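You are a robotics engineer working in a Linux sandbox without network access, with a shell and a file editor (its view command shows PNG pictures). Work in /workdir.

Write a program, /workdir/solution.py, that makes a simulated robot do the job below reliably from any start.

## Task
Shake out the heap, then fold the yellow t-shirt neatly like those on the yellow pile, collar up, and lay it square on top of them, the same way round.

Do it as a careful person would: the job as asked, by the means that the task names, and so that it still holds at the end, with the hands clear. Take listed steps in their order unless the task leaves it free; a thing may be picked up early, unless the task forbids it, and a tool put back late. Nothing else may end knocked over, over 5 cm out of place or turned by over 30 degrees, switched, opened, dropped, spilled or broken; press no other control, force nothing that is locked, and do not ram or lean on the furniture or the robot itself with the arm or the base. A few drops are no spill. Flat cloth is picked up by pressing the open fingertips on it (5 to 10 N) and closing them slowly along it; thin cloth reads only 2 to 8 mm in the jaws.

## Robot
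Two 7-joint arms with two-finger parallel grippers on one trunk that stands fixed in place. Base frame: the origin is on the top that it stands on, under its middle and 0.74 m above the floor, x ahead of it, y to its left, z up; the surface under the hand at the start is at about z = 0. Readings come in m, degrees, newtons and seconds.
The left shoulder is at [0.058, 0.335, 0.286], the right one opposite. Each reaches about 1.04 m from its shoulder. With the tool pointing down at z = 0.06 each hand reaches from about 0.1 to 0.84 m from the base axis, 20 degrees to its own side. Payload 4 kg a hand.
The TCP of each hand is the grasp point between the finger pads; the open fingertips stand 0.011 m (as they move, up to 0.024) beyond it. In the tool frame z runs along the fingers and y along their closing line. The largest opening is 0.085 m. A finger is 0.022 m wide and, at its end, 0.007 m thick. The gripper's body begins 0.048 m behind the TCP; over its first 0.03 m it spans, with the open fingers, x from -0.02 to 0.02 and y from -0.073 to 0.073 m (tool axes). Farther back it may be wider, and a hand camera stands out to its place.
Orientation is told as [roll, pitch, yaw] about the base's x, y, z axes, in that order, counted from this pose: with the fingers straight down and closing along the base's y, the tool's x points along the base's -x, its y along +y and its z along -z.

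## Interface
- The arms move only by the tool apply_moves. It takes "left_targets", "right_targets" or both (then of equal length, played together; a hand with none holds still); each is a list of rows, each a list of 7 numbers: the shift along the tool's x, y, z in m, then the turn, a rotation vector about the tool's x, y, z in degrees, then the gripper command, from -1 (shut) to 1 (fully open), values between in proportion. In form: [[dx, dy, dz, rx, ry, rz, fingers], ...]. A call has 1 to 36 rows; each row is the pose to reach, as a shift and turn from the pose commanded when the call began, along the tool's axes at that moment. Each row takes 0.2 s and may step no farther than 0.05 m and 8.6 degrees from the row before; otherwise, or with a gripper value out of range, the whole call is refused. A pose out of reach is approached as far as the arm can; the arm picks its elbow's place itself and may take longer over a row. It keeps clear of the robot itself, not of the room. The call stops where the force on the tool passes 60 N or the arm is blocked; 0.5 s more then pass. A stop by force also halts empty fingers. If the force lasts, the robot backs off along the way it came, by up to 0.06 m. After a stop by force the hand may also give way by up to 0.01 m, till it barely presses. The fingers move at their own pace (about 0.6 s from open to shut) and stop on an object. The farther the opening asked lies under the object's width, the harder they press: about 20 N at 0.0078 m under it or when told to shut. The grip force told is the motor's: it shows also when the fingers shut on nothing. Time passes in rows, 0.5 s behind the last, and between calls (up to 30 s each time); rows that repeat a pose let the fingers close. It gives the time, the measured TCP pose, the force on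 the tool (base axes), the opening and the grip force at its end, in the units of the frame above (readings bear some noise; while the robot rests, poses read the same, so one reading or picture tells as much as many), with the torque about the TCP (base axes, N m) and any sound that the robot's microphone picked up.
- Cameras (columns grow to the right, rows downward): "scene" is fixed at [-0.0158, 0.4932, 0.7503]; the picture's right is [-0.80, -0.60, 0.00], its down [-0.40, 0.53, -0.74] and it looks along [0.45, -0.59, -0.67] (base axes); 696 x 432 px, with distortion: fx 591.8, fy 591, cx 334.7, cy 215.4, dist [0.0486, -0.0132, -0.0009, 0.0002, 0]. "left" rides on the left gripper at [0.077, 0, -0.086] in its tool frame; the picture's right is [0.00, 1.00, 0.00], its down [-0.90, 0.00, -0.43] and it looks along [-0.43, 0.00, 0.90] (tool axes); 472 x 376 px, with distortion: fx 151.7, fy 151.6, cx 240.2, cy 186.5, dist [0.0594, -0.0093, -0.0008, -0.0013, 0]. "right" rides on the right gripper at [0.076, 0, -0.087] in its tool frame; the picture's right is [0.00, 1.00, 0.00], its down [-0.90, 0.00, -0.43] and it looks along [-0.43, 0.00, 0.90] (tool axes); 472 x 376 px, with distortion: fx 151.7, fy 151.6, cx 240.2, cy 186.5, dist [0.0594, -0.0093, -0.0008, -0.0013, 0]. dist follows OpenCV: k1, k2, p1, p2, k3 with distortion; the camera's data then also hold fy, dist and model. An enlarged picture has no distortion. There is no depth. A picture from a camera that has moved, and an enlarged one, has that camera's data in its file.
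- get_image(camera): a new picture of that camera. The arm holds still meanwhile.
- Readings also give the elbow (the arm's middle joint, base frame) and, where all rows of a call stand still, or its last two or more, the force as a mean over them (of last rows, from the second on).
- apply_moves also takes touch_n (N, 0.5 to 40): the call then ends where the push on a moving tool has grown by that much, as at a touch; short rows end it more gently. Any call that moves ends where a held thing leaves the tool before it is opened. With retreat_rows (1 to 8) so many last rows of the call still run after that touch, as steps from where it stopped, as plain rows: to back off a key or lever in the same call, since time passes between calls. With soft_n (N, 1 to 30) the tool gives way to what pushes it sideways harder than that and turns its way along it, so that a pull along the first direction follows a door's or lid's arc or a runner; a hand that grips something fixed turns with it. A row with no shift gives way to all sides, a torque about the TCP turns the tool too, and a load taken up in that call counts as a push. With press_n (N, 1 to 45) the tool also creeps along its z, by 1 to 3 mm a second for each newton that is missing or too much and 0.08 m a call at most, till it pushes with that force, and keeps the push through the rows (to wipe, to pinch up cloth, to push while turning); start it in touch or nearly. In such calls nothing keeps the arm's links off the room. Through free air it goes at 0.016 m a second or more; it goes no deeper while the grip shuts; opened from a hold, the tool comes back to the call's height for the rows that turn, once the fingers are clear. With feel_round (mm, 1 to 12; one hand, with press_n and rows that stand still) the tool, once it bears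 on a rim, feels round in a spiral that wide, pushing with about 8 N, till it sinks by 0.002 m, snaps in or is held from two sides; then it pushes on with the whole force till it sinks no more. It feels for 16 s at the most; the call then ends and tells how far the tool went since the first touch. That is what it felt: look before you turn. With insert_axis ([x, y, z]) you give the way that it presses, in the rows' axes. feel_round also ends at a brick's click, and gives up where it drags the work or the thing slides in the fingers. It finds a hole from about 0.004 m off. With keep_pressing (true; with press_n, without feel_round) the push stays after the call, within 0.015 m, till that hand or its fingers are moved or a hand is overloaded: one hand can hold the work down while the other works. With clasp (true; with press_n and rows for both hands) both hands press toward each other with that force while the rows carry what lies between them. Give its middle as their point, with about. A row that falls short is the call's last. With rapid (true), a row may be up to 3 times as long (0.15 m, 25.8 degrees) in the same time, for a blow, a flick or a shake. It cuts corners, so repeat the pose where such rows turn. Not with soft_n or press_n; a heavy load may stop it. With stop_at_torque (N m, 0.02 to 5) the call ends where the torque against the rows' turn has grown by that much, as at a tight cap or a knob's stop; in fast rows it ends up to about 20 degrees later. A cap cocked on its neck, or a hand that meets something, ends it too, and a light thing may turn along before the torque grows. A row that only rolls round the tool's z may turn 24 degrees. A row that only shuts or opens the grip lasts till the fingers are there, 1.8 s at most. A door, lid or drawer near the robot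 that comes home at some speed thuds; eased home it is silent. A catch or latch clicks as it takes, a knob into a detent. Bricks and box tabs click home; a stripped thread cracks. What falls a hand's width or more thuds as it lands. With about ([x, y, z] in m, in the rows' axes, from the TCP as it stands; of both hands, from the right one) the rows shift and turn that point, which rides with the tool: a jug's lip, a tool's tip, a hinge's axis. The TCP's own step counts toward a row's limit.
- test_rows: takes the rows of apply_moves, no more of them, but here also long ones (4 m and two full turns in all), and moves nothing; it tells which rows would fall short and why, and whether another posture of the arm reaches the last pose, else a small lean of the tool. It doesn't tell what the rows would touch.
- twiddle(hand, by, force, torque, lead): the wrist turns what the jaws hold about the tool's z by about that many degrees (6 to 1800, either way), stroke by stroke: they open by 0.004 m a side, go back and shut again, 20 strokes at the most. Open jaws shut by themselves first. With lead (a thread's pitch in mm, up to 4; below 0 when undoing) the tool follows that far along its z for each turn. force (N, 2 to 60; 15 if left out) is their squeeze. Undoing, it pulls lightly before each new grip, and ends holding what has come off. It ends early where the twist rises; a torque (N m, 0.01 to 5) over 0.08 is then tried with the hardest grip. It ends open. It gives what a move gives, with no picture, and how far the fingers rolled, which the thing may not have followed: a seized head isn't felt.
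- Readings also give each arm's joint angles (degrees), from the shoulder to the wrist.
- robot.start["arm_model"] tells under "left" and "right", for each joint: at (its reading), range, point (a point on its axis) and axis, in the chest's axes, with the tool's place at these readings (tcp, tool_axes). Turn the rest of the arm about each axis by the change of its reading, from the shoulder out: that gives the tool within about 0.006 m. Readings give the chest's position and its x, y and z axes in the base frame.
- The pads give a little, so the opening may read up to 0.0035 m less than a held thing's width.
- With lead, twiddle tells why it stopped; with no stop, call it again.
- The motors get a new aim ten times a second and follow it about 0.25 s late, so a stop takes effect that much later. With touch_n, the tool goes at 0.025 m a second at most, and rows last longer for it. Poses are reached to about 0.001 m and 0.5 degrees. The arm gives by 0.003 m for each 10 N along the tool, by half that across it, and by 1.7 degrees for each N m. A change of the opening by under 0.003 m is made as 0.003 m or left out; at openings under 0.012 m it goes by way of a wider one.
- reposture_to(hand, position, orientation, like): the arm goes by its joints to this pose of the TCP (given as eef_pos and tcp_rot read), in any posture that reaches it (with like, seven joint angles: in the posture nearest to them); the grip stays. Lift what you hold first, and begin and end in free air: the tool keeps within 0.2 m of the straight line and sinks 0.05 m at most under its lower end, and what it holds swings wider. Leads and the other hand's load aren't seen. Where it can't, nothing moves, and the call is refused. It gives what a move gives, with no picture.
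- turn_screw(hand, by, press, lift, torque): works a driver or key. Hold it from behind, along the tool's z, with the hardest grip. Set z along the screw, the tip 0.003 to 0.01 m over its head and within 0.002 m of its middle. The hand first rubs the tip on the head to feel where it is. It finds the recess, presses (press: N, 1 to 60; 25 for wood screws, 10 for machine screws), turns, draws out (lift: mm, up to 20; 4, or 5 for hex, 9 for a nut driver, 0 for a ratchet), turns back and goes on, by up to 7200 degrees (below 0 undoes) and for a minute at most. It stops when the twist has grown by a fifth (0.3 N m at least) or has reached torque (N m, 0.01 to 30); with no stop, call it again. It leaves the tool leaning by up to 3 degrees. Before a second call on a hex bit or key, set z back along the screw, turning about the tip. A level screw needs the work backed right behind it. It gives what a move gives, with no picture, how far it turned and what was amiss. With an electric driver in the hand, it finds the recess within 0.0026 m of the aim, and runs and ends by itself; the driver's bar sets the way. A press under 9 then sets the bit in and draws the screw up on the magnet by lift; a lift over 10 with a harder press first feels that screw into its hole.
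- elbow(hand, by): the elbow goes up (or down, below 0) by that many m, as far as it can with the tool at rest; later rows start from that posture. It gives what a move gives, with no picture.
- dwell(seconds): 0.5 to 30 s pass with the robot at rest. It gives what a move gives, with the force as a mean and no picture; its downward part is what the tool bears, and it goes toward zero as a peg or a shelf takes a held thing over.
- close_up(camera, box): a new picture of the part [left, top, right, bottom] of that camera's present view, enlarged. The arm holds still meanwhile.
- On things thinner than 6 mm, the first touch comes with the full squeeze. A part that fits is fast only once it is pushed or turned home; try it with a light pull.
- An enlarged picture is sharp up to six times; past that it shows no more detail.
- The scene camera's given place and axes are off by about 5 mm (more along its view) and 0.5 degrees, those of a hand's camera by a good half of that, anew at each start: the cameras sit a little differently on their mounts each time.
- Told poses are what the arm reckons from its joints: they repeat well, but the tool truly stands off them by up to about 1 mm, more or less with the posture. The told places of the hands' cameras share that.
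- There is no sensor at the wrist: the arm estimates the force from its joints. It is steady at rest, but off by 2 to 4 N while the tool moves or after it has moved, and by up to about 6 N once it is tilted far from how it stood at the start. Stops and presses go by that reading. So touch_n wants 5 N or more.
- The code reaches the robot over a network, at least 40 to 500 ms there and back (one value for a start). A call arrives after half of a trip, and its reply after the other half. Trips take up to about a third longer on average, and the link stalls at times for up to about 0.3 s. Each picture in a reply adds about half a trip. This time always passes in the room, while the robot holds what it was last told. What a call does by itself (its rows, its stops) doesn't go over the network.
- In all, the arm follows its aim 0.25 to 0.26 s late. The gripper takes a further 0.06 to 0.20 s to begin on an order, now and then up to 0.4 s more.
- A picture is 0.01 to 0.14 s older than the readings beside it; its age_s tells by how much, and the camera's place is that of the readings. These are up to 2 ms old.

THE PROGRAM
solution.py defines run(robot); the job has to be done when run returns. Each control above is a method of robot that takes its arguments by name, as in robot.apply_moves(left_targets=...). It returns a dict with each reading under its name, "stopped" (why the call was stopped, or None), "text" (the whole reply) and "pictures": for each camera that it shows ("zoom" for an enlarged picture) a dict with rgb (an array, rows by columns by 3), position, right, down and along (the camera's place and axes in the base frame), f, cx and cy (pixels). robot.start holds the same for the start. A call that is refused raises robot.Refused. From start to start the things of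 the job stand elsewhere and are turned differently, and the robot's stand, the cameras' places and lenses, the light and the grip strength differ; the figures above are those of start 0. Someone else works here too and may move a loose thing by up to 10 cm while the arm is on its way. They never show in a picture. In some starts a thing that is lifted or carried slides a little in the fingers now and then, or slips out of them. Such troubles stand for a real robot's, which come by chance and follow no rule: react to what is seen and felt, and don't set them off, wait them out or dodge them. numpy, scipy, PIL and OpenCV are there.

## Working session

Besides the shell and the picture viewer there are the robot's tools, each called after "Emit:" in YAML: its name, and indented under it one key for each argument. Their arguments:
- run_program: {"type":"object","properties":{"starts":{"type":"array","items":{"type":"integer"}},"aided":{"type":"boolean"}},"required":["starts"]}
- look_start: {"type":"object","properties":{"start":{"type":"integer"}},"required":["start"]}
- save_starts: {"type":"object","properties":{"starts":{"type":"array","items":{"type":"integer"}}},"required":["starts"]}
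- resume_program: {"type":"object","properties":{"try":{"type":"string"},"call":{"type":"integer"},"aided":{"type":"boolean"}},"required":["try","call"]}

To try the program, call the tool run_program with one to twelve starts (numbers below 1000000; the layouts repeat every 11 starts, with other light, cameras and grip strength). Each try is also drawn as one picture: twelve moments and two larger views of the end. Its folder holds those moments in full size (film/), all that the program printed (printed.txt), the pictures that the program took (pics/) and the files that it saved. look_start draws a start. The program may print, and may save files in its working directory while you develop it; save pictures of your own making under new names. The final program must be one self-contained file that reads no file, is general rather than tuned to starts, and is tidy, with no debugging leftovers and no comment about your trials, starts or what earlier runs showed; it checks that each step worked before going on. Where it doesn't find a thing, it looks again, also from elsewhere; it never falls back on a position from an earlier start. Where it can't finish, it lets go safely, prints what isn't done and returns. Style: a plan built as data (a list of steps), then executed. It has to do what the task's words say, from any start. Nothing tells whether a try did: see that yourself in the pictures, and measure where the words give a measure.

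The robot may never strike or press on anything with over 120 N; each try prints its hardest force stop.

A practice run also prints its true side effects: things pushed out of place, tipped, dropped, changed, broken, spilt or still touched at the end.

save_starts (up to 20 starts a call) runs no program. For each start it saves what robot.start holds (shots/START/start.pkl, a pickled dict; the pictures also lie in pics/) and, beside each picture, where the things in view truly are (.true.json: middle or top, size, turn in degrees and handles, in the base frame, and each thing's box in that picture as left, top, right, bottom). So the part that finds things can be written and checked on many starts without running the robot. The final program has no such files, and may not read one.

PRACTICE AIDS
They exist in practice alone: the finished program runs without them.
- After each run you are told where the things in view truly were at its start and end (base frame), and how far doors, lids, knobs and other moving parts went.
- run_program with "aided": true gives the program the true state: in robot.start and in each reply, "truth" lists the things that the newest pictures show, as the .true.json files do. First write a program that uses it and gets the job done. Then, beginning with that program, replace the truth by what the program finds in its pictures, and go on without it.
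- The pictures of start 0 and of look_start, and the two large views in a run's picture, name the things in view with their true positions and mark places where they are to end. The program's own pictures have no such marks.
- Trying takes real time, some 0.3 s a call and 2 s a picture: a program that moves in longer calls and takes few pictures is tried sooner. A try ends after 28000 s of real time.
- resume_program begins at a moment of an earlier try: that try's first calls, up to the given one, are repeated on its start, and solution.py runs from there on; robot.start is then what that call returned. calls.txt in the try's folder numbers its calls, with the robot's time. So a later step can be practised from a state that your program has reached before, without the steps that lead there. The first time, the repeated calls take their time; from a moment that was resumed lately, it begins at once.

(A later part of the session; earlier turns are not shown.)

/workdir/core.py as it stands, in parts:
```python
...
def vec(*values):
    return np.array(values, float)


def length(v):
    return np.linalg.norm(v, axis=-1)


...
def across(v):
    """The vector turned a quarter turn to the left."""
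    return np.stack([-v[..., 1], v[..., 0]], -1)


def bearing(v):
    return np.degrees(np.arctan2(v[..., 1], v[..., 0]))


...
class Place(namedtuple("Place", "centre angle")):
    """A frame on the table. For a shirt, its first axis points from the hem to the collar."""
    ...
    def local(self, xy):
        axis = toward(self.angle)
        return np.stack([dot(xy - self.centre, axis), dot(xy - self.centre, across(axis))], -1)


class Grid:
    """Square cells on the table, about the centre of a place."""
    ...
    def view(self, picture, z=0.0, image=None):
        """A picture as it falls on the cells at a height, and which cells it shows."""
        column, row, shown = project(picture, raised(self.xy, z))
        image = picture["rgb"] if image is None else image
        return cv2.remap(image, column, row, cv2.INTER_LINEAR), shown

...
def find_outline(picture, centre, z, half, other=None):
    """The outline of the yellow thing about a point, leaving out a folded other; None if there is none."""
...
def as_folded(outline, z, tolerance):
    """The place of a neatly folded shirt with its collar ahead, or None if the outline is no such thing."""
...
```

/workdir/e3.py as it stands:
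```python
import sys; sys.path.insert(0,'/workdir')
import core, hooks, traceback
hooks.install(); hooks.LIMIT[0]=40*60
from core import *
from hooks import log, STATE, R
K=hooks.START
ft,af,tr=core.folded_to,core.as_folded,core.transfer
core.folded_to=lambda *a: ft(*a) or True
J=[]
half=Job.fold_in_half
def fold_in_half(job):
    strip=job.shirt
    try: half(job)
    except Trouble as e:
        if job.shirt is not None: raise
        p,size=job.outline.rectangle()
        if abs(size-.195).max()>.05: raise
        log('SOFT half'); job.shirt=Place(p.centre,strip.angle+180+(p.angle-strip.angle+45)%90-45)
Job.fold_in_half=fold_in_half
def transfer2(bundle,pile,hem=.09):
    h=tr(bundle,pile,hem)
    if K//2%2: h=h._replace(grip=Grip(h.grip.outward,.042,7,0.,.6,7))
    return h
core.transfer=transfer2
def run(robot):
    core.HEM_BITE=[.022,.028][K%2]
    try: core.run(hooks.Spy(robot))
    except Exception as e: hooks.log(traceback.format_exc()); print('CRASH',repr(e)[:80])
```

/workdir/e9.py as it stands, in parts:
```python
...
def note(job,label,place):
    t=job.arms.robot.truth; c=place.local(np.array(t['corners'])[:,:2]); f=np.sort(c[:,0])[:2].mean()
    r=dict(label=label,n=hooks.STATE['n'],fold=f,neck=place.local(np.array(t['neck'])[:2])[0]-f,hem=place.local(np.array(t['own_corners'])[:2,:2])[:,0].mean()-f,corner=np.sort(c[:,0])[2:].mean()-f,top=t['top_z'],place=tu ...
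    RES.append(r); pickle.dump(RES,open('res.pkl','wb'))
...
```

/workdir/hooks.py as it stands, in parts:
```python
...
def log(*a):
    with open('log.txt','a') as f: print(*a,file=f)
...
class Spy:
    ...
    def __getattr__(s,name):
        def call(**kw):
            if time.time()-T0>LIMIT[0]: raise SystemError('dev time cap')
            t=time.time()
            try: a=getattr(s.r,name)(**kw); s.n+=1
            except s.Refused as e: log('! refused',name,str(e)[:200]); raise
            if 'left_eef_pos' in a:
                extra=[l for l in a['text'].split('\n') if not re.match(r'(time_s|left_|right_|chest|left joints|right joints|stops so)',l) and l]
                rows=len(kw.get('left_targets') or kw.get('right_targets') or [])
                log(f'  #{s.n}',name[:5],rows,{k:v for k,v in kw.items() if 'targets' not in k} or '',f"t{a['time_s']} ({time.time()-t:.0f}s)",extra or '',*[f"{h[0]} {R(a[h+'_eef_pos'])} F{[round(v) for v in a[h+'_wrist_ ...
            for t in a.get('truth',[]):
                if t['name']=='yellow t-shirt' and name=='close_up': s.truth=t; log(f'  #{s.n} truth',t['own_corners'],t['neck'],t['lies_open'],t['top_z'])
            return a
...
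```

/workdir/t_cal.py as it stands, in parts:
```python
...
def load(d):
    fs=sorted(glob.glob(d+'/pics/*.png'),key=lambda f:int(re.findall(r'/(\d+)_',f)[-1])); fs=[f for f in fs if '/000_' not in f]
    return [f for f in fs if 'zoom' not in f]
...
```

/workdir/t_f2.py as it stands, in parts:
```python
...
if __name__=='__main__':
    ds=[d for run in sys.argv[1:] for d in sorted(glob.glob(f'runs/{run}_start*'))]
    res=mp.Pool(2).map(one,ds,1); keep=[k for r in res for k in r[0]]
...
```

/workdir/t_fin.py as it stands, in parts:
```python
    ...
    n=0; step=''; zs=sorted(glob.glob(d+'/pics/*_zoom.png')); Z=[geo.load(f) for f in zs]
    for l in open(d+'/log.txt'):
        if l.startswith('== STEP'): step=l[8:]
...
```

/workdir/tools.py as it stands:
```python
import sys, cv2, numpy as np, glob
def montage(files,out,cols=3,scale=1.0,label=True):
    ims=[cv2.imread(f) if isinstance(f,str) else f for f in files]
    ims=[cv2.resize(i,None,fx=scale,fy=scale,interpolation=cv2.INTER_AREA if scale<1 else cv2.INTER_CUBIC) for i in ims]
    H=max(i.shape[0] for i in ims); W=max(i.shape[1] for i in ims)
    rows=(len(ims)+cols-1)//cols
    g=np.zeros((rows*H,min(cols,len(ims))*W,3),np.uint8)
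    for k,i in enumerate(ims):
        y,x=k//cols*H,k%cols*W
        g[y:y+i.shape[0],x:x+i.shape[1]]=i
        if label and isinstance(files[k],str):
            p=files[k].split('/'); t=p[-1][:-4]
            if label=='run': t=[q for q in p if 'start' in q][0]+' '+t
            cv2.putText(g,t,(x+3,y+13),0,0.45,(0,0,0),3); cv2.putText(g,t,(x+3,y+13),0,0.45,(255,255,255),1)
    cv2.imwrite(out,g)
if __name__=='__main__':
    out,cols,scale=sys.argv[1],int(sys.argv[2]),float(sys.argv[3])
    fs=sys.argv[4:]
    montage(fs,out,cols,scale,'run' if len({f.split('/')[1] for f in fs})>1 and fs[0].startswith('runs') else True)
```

View /workdir/tmp/m.png

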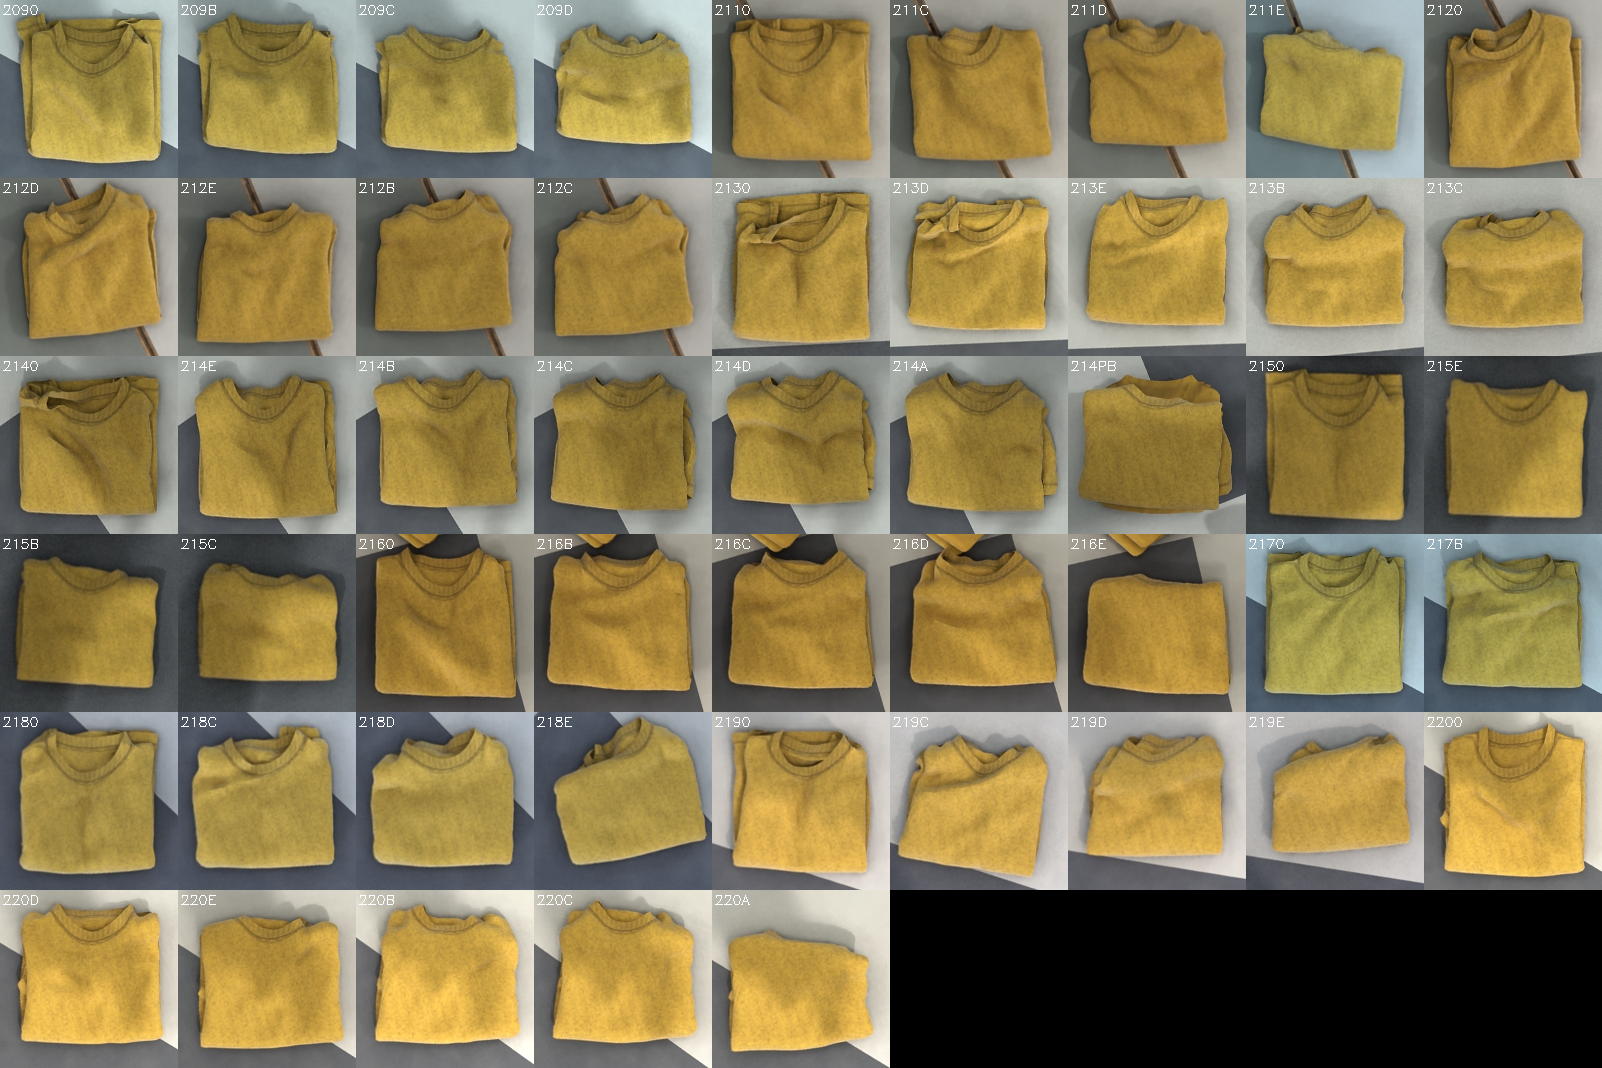

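```bash
cd /workdir; export OMP_NUM_THREADS=1 OPENBLAS_NUM_THREADS=1
cat > t_old.py <<'E'
import pickle,glob,sys,os,re
from core import *
from tools import montage
ims=[]
def m(t):
    C=np.array(t['corners'])[:,:2]; n=np.array(t['neck'])[:2]; o=np.argsort(length(C-n)); a=bearing(across(C[o[2]]-C[o[3]])); P=Place(C.mean(0),a)
    if P.local(n)[0]<0: P=Place(C.mean(0),a+180)
    c=P.local(C); f=np.sort(c[:,0])[:2].mean()
    return P,vec(P.local(n)[0]-f,P.local(np.array(t['own_corners'])[:2,:2])[:,0].mean()-f,np.sort(c[:,0])[2:].mean()-f,t['top_z'])
for run in sys.argv[1:]:
  for d in sorted(glob.glob(f'runs/{run}_start*')):
    O=[pickle.load(open(f,'rb')) for f in sorted(glob.glob(d+'/o??.pkl'))]
    takes=[l for l in open(d+'/log.txt') if l.startswith('> take')]
    for i,o in enumerate(O):
        t=o[-1]
        if i>2 and isinstance(t,dict) and t['centre'][2]>.045 and O[i-1][-1]['centre'][2]<.03:
            b=O[i-2] if O[i-2][-1]['lies_open']<.33 and run>'019' else O[i-1]
            (P,u),(Q,v)=m(b[-1]),m(t); print(d[5:],i+1,u.round(3),v.round(3),(v-u)[:3].round(3),re.sub(r'.*\]\] ','',takes[-1].strip())[:70])
            for p,pl,z in ((b[0],P,.015),(o[0],Q,.06)):
                im=np.ascontiguousarray(Grid(pl,.115,.0014).view(p,z)[0][::-1,::-1,::-1]); cv2.putText(im,d[6:8]+'.'+d[14:],(2,14),0,.45,(255,255,255),1); ims.append(im)
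montage(ims,'tmp/m.png',10,1)
E
python3 t_old.py 020 021 022 023 024 025 2>&1 | cut -c1-190; grep -n -A14 "def transfer\|def tr" e3.py e4.py | cut -c1-200 | head -60
```

```text
020_start103 16 [0.171 0.172 0.166 0.049] [0.165 0.141 0.158 0.096] [-0.005 -0.031 -0.007] ([-0.274, -0.962],0.054,18,0.000,0.250,7) (28.462,(1,0),(344.110,164.1
020_start77 19 [0.168 0.169 0.164 0.051] [0.13  0.093 0.147 0.117] [-0.038 -0.076 -0.017] ([-0.21, -0.978],0.054,18,0.000,0.250,7) (26.724,(1,0),(347.891,167.89
020_start82 16 [0.173 0.176 0.178 0.042] [0.153 0.125 0.155 0.083] [-0.02  -0.051 -0.023] ([-0.262, -0.965],0.054,18,0.000,0.250,7) (25.893,(1,0),(344.782,164.7
020_start92 19 [0.171 0.177 0.174 0.043] [0.186 0.072 0.173 0.089] [ 0.014 -0.105 -0.001] ([-0.473, -0.881],0.054,18,0.000,0.250,7) (24.772,(1,0),(331.769,151.7
020_start93 23 [0.17  0.181 0.172 0.044] [0.153 0.081 0.138 0.083] [-0.017 -0.1   -0.034] ([-0.001, -1.0],0.054,18,0.000,0.250,7) (38.487,(1,0),(359.931,179.931
020_start99 17 [0.164 0.163 0.159 0.053] [0.182 0.222 0.23  0.095] [0.018 0.06  0.07 ] ([-0.257, -0.966],0.054,18,0.000,0.250,7) (24.533,(1,0),(345.101,165.1
021_start111 12 [0.179 0.172 0.17  0.045] [0.149 0.163 0.169 0.075] [-0.029 -0.009 -0.001] ([0.841, 0.541],0.047,18,0.000,0.250,7) (172.829,(0,1),(122.726,122.72
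021_start115 14 [0.194 0.163 0.186 0.037] [0.173 0.163 0.167 0.077] [-0.021  0.    -0.019] ([-0.512, -0.859],0.057,18,0.000,0.250,7) (3.223,(1,0),(149.173,149.17
021_start116 12 [0.191 0.153 0.182 0.048] [0.173 0.158 0.173 0.085] [-0.018  0.004 -0.009] ([-0.863, -0.504],0.057,18,0.000,0.250,7) (24.963,(1,0),(120.292,120.2
021_start118 14 [0.187 0.165 0.176 0.046] [0.144 0.094 0.161 0.106] [-0.043 -0.071 -0.015] ([-0.697, -0.717],0.038,8,0.000,0.800,7) (7.538,(1,0),(135.785,135.785
022_start123 12 [0.167 0.177 0.179 0.041] [0.167 0.168 0.162 0.082] [ 0.    -0.009 -0.017] ([0.964, -0.268],0.042,7,0.000,0.600,7) (3.632,(0,1),(254.476,254.476)
022_start125 17 [0.17  0.18  0.184 0.042] [0.176 0.179 0.175 0.074] [ 0.006 -0.002 -0.009] ([0.869, 0.494],0.058,18,0.000,0.250,7) (3.079,(0,1),(119.624,119.624)
022_start129 11 [0.161 0.178 0.184 0.039] [0.159 0.176 0.178 0.081] [-0.001 -0.002 -0.006] ([0.873, 0.489],0.058,18,0.000,0.250,7) (7.330,(0,1),(119.249,119.249)
022_start130 11 [0.171 0.173 0.175 0.043] [0.17  0.173 0.166 0.082] [-0.001 -0.001 -0.009] ([0.549, -0.836],0.042,7,0.000,0.600,7) (7.993,(0,1),(213.275,213.275)
022_start136 18 [0.166 0.181 0.182 0.042] [0.171 0.184 0.176 0.078] [ 0.005  0.003 -0.006] ([0.846, 0.533],0.058,18,0.000,0.250,7) (3.561,(0,1),(122.196,122.196)
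023_start137 13 [0.112 0.157 0.172 0.066] [0.17  0.155 0.157 0.095] [ 0.058 -0.002 -0.014] ([0.447, 0.894],0.042,7,0.005,0.000,7) (4.327,(0,1),(153.435,153.435))
023_start138 14 [0.105 0.178 0.18  0.068] [0.146 0.177 0.172 0.094] [ 0.041 -0.001 -0.008] ([[0.959, 0.282], [-0.959, -0.282]],0.032,0,0.001,0.000,7) (11.344,(1,
023_start139 13 [0.168 0.179 0.177 0.038] [0.168 0.173 0.165 0.082] [ 0.    -0.006 -0.012] ([0.857, 0.514],0.042,7,0.005,0.000,7) (15.118,(0,1),(120.964,120.964)
023_start140 13 [0.147 0.18  0.184 0.047] [0.155 0.177 0.17  0.078] [ 0.007 -0.004 -0.014] ([0.856, 0.516],0.042,7,0.005,0.000,7) (7.578,(0,1),(121.097,121.097))
023_start141 12 [0.163 0.174 0.174 0.045] [0.163 0.156 0.165 0.083] [ 0.    -0.018 -0.009] ([0.492, -0.871],0.042,7,0.005,0.000,7) (9.736,(0,1),(209.476,209.476)
023_start142 13 [0.12  0.17  0.174 0.052] [0.168 0.169 0.162 0.092] [ 0.048 -0.001 -0.012] ([0.21, 0.978],0.042,7,0.005,0.000,7) (12.008,(0,1),(167.905,167.905))
023_start143 16 [0.122 0.184 0.188 0.051] [0.117 0.066 0.206 0.106] [-0.005 -0.118  0.018] (None,0.040,0,0.001,0.000,7) (8.951,(1,0),(None,None))
023_start144 12 [0.167 0.171 0.172 0.05 ] [0.168 0.154 0.161 0.086] [ 0.001 -0.017 -0.012] ([0.524, -0.852],0.042,7,0.005,0.000,7) (2.528,(0,1),(211.608,211.608)
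023_start145 13 [0.163 0.181 0.189 0.045] [0.17  0.175 0.173 0.082] [ 0.007 -0.006 -0.015] ([0.167, -0.986],0.042,7,0.005,0.000,7) (4.626,(0,1),(189.593,189.593)
023_start146 13 [0.167 0.169 0.19  0.052] [0.139 0.175 0.182 0.11 ] [-0.028  0.005 -0.008] ([[0.455, 0.89], [-0.455, -0.89]],0.032,0,0.001,0.000,7) (4.087,(0,1),
023_start147 14 [0.124 0.168 0.168 0.054] [0.168 0.163 0.162 0.089] [ 0.045 -0.006 -0.006] ([0.874, 0.486],0.042,7,0.005,0.000,7) (3.748,(0,1),(119.055,119.055))
024_start150 15 [0.164 0.179 0.176 0.042] [0.169 0.17  0.168 0.082] [ 0.005 -0.009 -0.009] ([0.629, 0.778],0.042,7,0.005,0.000,7) (15.362,(0,1),(141.044,141.044)
024_start151 14 [0.171 0.172 0.172 0.036] [0.149 0.104 0.146 0.097] [-0.022 -0.067 -0.026] ([-0.261, 0.965],0.042,7,0.005,0.000,7) (136.177,(0,1),(195.154,195.15
024_start152 13 [0.174 0.177 0.177 0.039] [0.16  0.164 0.163 0.085] [-0.014 -0.013 -0.014] ([0.523, -0.853],0.042,7,0.005,0.000,7) (8.684,(0,1),(211.504,211.504)
024_start153 13 [0.166 0.176 0.172 0.043] [0.166 0.171 0.166 0.088] [ 0.    -0.005 -0.006] ([0.88, 0.474],0.042,7,0.005,0.000,7) (6.811,(0,1),(298.301,118.301))
024_start154 19 [0.164 0.187 0.177 0.04 ] [0.165 0.173 0.152 0.08 ] [ 0.001 -0.015 -0.025] ([0.888, 0.459],0.042,7,0.005,0.000,7) (3.990,(0,1),(297.350,117.350))
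024_start155 13 [0.173 0.173 0.173 0.037] [0.162 0.164 0.16  0.083] [-0.011 -0.01  -0.013] ([-0.428, -0.904],0.042,7,0.005,0.000,7) (28.865,(1,0),(154.654,154.65
024_start156 16 [0.164 0.173 0.17  0.037] [0.17  0.162 0.164 0.079] [ 0.006 -0.01  -0.006] ([0.369, -0.93],0.042,7,0.005,0.000,7) (11.336,(0,1),(201.631,201.631)
024_start159 16 [0.153 0.175 0.177 0.043] [0.163 0.172 0.168 0.083] [ 0.009 -0.003 -0.009] ([0.447, 0.894],0.042,7,0.005,0.000,7) (4.362,(0,1),(153.435,153.435))
024_start160 16 [0.164 0.176 0.177 0.039] [0.167 0.168 0.158 0.084] [ 0.003 -0.008 -0.019] ([0.894, 0.447],0.042,7,0.005,0.000,7) (4.393,(0,1),(296.565,116.565))
025_start161 11 [0.152 0.165 0.171 0.047] [0.164 0.16  0.153 0.084] [ 0.011 -0.006 -0.018] (None,0.040,0,0.001,0.045,7) (1.267,(0),(None))
025_start162 12 [0.158 0.184 0.184 0.041] [0.165 0.177 0.167 0.085] [ 0.006 -0.007 -0.017] (None,0.040,0,0.001,0.045,7) (1.196,(0),(None))
025_start163 12 [0.15  0.174 0.167 0.037] [0.162 0.167 0.157 0.079] [ 0.012 -0.007 -0.009] (None,0.040,0,0.001,0.045,7) (0.255,(0),(None))
025_start164 15 [0.172 0.175 0.172 0.042] [0.172 0.171 0.158 0.078] [ 0.    -0.004 -0.014] (None,0.040,0,0.001,0.045,7) (1.828,(0),(None))
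025_start166 20 [0.16  0.172 0.176 0.043] [0.162 0.149 0.163 0.083] [ 0.002 -0.022 -0.014] (None,0.040,0,0.001,0.045,7) (0.543,(0),(None))
025_start168 16 [0.164 0.171 0.174 0.039] [0.165 0.171 0.164 0.082] [ 0.002 -0.    -0.01 ] (None,0.040,0,0.001,0.045,7) (0.746,(0),(None))
025_start170 14 [0.168 0.18  0.177 0.04 ] [0.168 0.174 0.162 0.087] [ 0.    -0.006 -0.016] (None,0.040,0,0.001,0.045,7) (0.068,(0),(None))
025_start171 12 [0.167 0.174 0.175 0.042] [0.163 0.156 0.162 0.084] [-0.003 -0.018 -0.013] (None,0.040,0,0.001,0.045,7) (1.785,(0),(None))
025_start172 12 [0.164 0.179 0.179 0.044] [0.164 0.163 0.168 0.09 ] [ 0.    -0.017 -0.011] (None,0.040,0,0.001,0.045,7) (1.525,(0),(None))
e3.py:20:def transfer2(bundle,pile,hem=.09):
e3.py-21-    h=tr(bundle,pile,hem)
e3.py-22-    if K//2%2: h=h._replace(grip=Grip(h.grip.outward,.042,7,0.,.6,7))
e3.py-23-    return h
e3.py-24-core.transfer=transfer2
e3.py-25-def run(robot):
e3.py-26-    core.HEM_BITE=[.022,.028][K%2]
e3.py-27-    try: core.run(hooks.Spy(robot))
e3.py-28-    except Exception as e: hooks.log(traceback.format_exc()); print('CRASH',repr(e)[:80])
```

View /workdir/tmp/m.png

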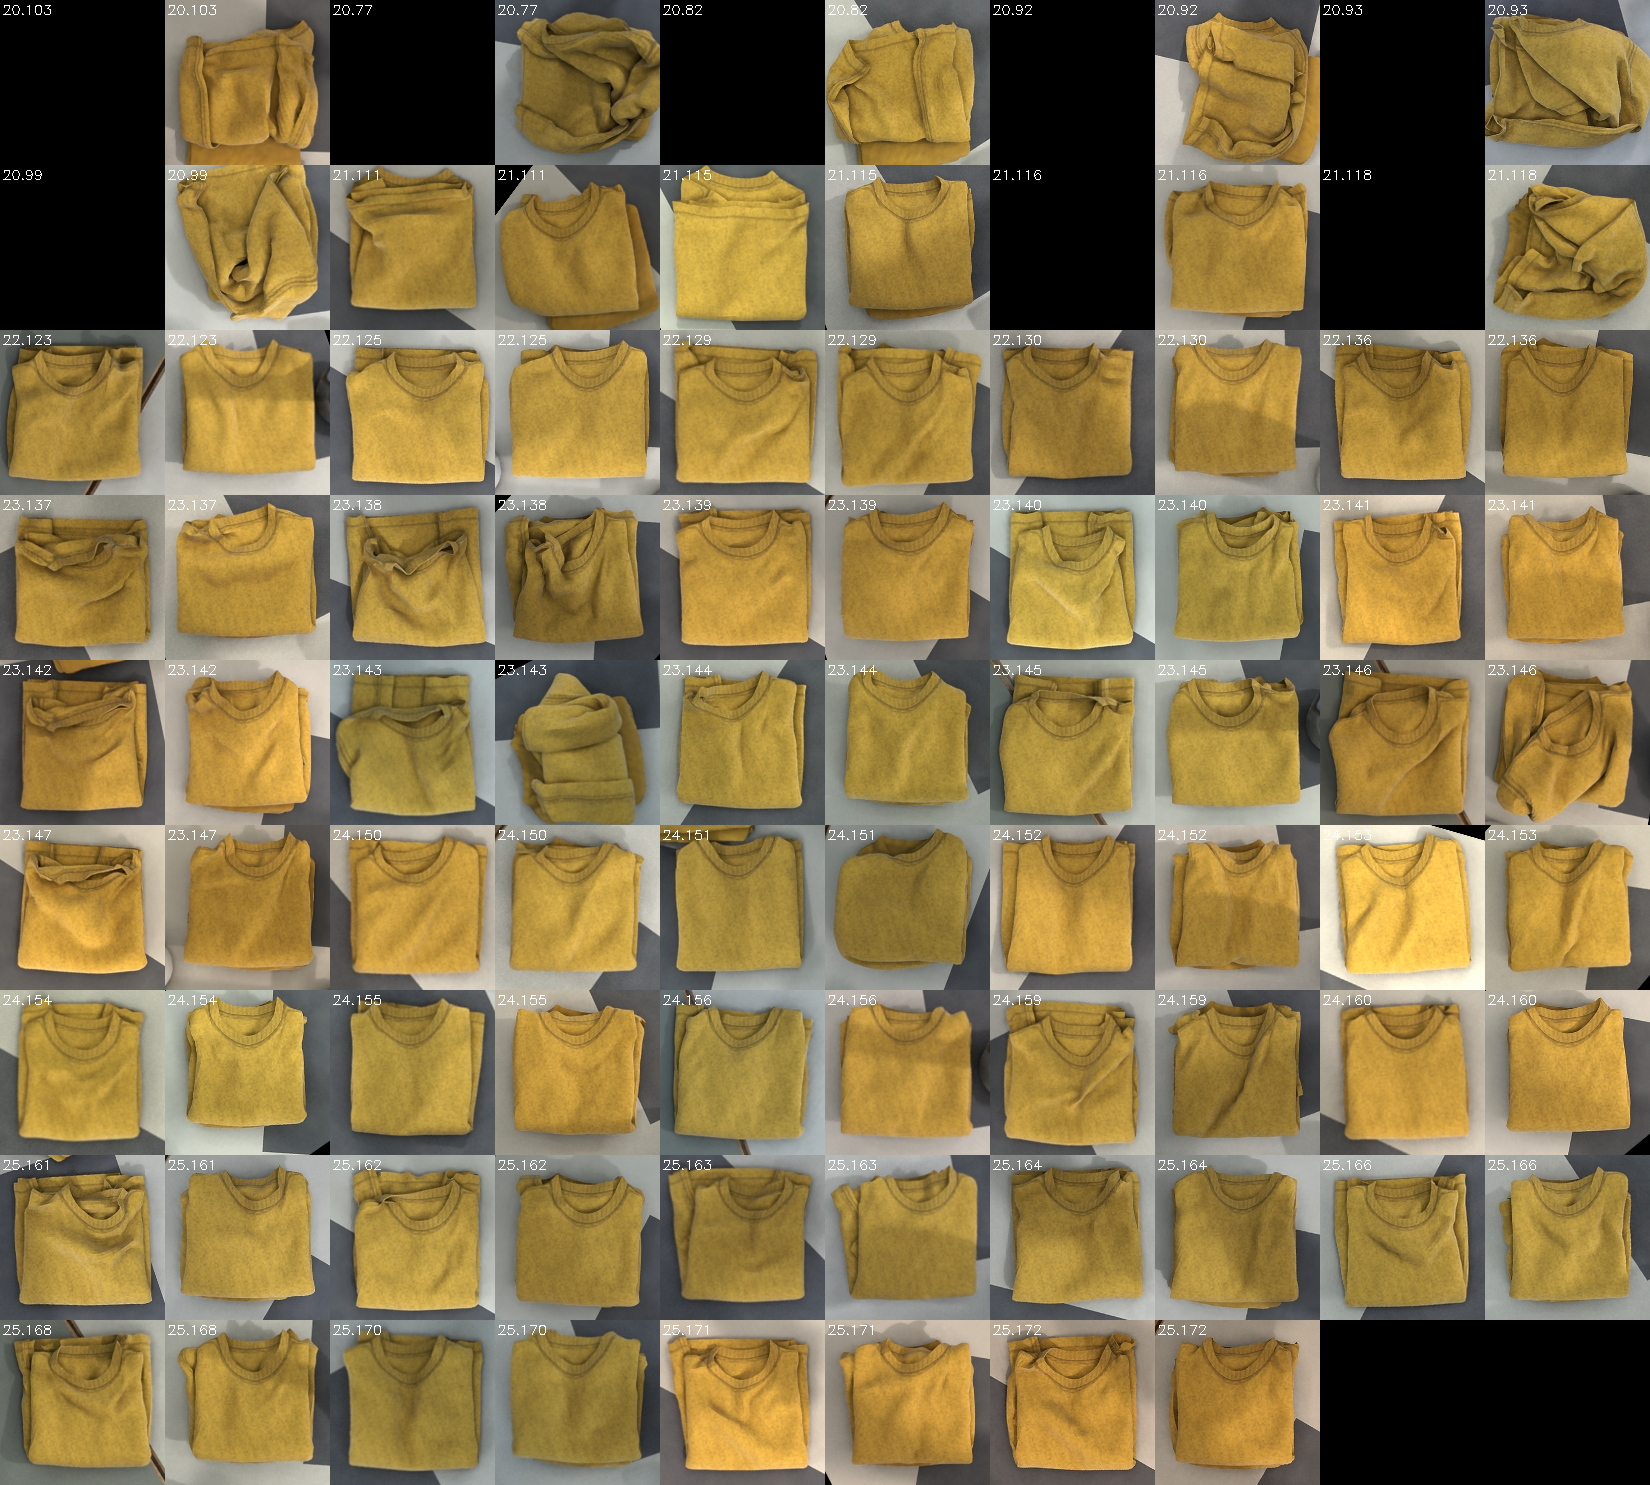

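```bash
cd /workdir; export OMP_NUM_THREADS=1 OPENBLAS_NUM_THREADS=1; ls tmp | grep src; ls -d runs/022*; cat e3.py; for k in 125 129 136; do echo == $k; tac runs/022_start$k/log.txt | sed '/^> take/q' | tac | sed -E 's/ J\[[^]]*\] e[0-9.]*//g' | cut -c1-230 | head -18; done; grep -c "0.058,18\|0.05[0-9],18" runs/022*/log.txt
python3 - <<'E'
import pickle,glob
from core import *
from tools import montage
ims=[]
for k,n in ((125,17),(129,11),(136,18)):
    for j,z in ((n-2,.015),(n,.06)):
        p,tg,r,zz,t=pickle.load(open(f'runs/022_start{k}/o{j:02d}.pkl','rb')); o=find_outline(p,vec(*t['centre'][:2]),z,.14); P=as_folded(o,z,.06)
        ims.append(np.ascontiguousarray(Grid(P,.115,.0007).view(p,z)[0][::-1,::-1,::-1]))
    ims.append(cv2.resize(cv2.imread(f'runs/022_start{k}/film.png')[600:,:640],(526,329)))
montage(ims,'tmp/m.png',3,1)
E
```

```text
src_019
src_021
src_022
src_023
src_024
src_025
src_026
src_033
src_035
runs/022_start122
runs/022_start123
runs/022_start124
runs/022_start125
runs/022_start126
runs/022_start127
runs/022_start128
runs/022_start129
runs/022_start130
runs/022_start131
runs/022_start132
runs/022_start136
import sys; sys.path.insert(0,'/workdir')
import core, hooks, traceback
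hooks.install(); hooks.LIMIT[0]=40*60
from core import *
from hooks import log, STATE, R
K=hooks.START
ft,af,tr=core.folded_to,core.as_folded,core.transfer
core.folded_to=lambda *a: ft(*a) or True
J=[]
half=Job.fold_in_half
def fold_in_half(job):
    strip=job.shirt
    try: half(job)
    except Trouble as e:
        if job.shirt is not None: raise
        p,size=job.outline.rectangle()
        if abs(size-.195).max()>.05: raise
        log('SOFT half'); job.shirt=Place(p.centre,strip.angle+180+(p.angle-strip.angle+45)%90-45)
Job.fold_in_half=fold_in_half
def transfer2(bundle,pile,hem=.09):
    h=tr(bundle,pile,hem)
    if K//2%2: h=h._replace(grip=Grip(h.grip.outward,.042,7,0.,.6,7))
    return h
core.transfer=transfer2
def run(robot):
    core.HEM_BITE=[.022,.028][K%2]
    try: core.run(hooks.Spy(robot))
    except Exception as e: hooks.log(traceback.format_exc()); print('CRASH',repr(e)[:80])
== 125
> take [[0.461, 0.021], [0.533, -0.104]] ([0.869, 0.494],0.058,18,0.000,0.250,7) (3.079,(0,1),(119.624,119.624)) 
  #208 apply 14  t449.8 (3s)  l [0.492,0.043,0.038] F[-1,-1,1] w0.0576 | r [0.566,-0.088,0.038] F[-1,-1,-2] w0.058 |
  #209 apply 11 {'press_n': 7} t452.6 (21s)  l [0.486,0.037,0.027] F[1,0,8] w0.0083 | r [0.559,-0.091,0.029] F[1,0,8] w0.0065 |
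< take [[0.48, 0.031], [0.552, -0.093]]
  #210 apply 22  t457.7 (44s)  l [0.08,0.22,0.231] F[0,-2,0] w0.0047 | r [0.086,0.07,0.224] F[2,0,-2] w0.0061 |
  #211 apply 10  t460.7 (23s)  l [0.242,0.225,0.08] F[-2,-1,1] w0.0047 | r [0.248,0.078,0.08] F[0,0,-1] w0.0061 |
  #212 apply 3  t461.9 (8s)  l [0.226,0.224,0.092] F[0,-1,0] w0.0396 | r [0.232,0.078,0.094] F[1,-1,-2] w0.04 |
  #213 apply 4  t463.3 (8s)  l [0.252,0.228,0.183] F[-1,-1,0] w0.0396 | r [0.26,0.075,0.183] F[1,0,-2] w0.04 |
> look [0.172, 0.148] 0.170 0.050 
  #214 apply 14  t467.5 (2s)  l [0.171,0.198,0.344] F[-1,-2,-1] w0.0396 | r [0.272,-0.381,0.401] F[0,0,-1] w0.04 |
  #216 truth [[0.25, 0.212, 0.058], [0.26, 0.113, 0.049], [0.135, 0.105, 0.051], [0.161, 0.161, 0.046]] [0.253, 0.146, 0.049] 0.29 0.074
< look O([0.163, 0.153],0.0356,True)
> rectangle 
< rectangle (P([0.167, 0.154],5),[0.195, 0.201])
< neckline_contrast 0.084139824
< neckline_contrast 0.011538506
< neckline_contrast 0.009822369
< neckline_contrast 0.015493393
== 129
> take [[0.445, 0.082], [0.514, -0.044]] ([0.873, 0.489],0.058,18,0.000,0.250,7) (7.330,(0,1),(119.249,119.249)) 
  #103 apply 15  t263.8 (6s)  l [0.474,0.102,0.038] F[-2,1,0] w0.0585 | r [0.545,-0.029,0.037] F[0,-1,-1] w0.0585 |
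  #104 apply 11 {'press_n': 7} t267.3 (34s)  l [0.467,0.096,0.027] F[-1,2,8] w0.0039 | r [0.538,-0.032,0.029] F[-1,0,11] w0.0088 |
< take [[0.461, 0.091], [0.531, -0.034]]
  #105 apply 21  t272.6 (52s)  l [0.206,0.286,0.227] F[-1,2,0] w0.0031 | r [0.253,0.146,0.227] F[-3,-3,-3] w0.0075 |
  #106 apply 10  t276.2 (35s)  l [0.358,0.342,0.081] F[-1,1,-1] w0.0031 | r [0.403,0.199,0.083] F[-1,-1,-3] w0.0075 |
  #107 apply 3  t277.6 (12s)  l [0.343,0.337,0.094] F[0,2,-2] w0.0403 | r [0.385,0.194,0.09] F[-1,-1,0] w0.0403 |
  #108 apply 4  t280.2 (13s)  l [0.369,0.345,0.183] F[0,1,-2] w0.0403 | r [0.402,0.189,0.187] F[0,-1,0] w0.0403 |
> look [0.314, 0.25] 0.170 0.050 
  #109 apply 15  t284.9 (3s)  l [0.304,0.298,0.344] F[-1,0,-3] w0.0403 | r [0.27,-0.379,0.404] F[-1,2,0] w0.0403 |
  #111 truth [[0.356, 0.354, 0.057], [0.419, 0.224, 0.057], [0.318, 0.205, 0.049], [0.243, 0.273, 0.052]] [0.374, 0.278, 0.049] 0.32 0.081
< look O([0.308, 0.244],0.0373,True)
> rectangle 
< rectangle (P([0.311, 0.24],27),[0.205, 0.208])
< neckline_contrast 0.08658695
< neckline_contrast 0.014820099
< neckline_contrast 0.020021915
< neckline_contrast 0.014890194
== 136
> take [[0.468, 0.015], [0.541, -0.109]] ([0.846, 0.533],0.058,18,0.000,0.250,7) (3.561,(0,1),(122.196,122.196)) 
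  #216 apply 14  t476.0 (8s)  l [0.499,0.037,0.038] F[2,1,-1] w0.0581 | r [0.573,-0.092,0.039] F[-1,-1,0] w0.0583 |
  #217 apply 11 {'press_n': 7} t479.4 (40s)  l [0.493,0.032,0.028] F[3,2,7] w0.0072 | r [0.564,-0.096,0.029] F[-2,0,11] w0.0072 |
< take [[0.488, 0.026], [0.557, -0.098]]
  #218 apply 23  t485.6 (52s)  l [0.074,0.219,0.226] F[0,-1,1] w0.0055 | r [0.085,0.075,0.225] F[-2,1,1] w0.0065 |
  #219 apply 10  t489.1 (30s)  l [0.238,0.23,0.079] F[1,1,0] w0.0055 | r [0.245,0.086,0.081] F[-1,0,2] w0.0065 |
  #220 apply 3  t490.4 (9s)  l [0.224,0.227,0.093] F[2,-1,-1] w0.0396 | r [0.229,0.084,0.093] F[-1,0,0] w0.0403 |
  #221 apply 4  t491.9 (8s)  l [0.251,0.233,0.182] F[1,0,-1] w0.0396 | r [0.253,0.083,0.185] F[-2,0,1] w0.0403 |
> look [0.169, 0.153] 0.170 0.050 
  #222 apply 13  t495.2 (3s)  l [0.168,0.202,0.343] F[1,0,-2] w0.0396 | r [0.272,-0.381,0.403] F[1,-1,0] w0.0403 |
  #224 truth [[0.25, 0.219, 0.05], [0.26, 0.105, 0.06], [0.169, 0.076, 0.049], [0.117, 0.216, 0.052]] [0.24, 0.17, 0.048] 0.3 0.078
< look O([0.163, 0.148],0.0346,True)
> rectangle 
< rectangle (P([0.165, 0.146],9),[0.2, 0.192])
< neckline_contrast 0.0904479
< neckline_contrast 0.013134003
< neckline_contrast 0.011262894
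< neckline_contrast 0.021907806
runs/022_start122/log.txt:0
runs/022_start123/log.txt:0
runs/022_start124/log.txt:0
runs/022_start125/log.txt:1
runs/022_start126/log.txt:0
runs/022_start127/log.txt:0
runs/022_start128/log.txt:0
runs/022_start129/log.txt:1
runs/022_start130/log.txt:0
runs/022_start131/log.txt:0
runs/022_start132/log.txt:0
runs/022_start136/log.txt:1Traceback (most recent call last):
  File "<stdin>", line 8, in <module>
  File "/workdir/core.py", line 543, in __init__
    self.xy = place.at(*np.meshgrid(self.ticks, self.ticks, indexing="ij"))
              ^^^^^^^^
AttributeError: 'NoneType' object has no attribute 'at'
```

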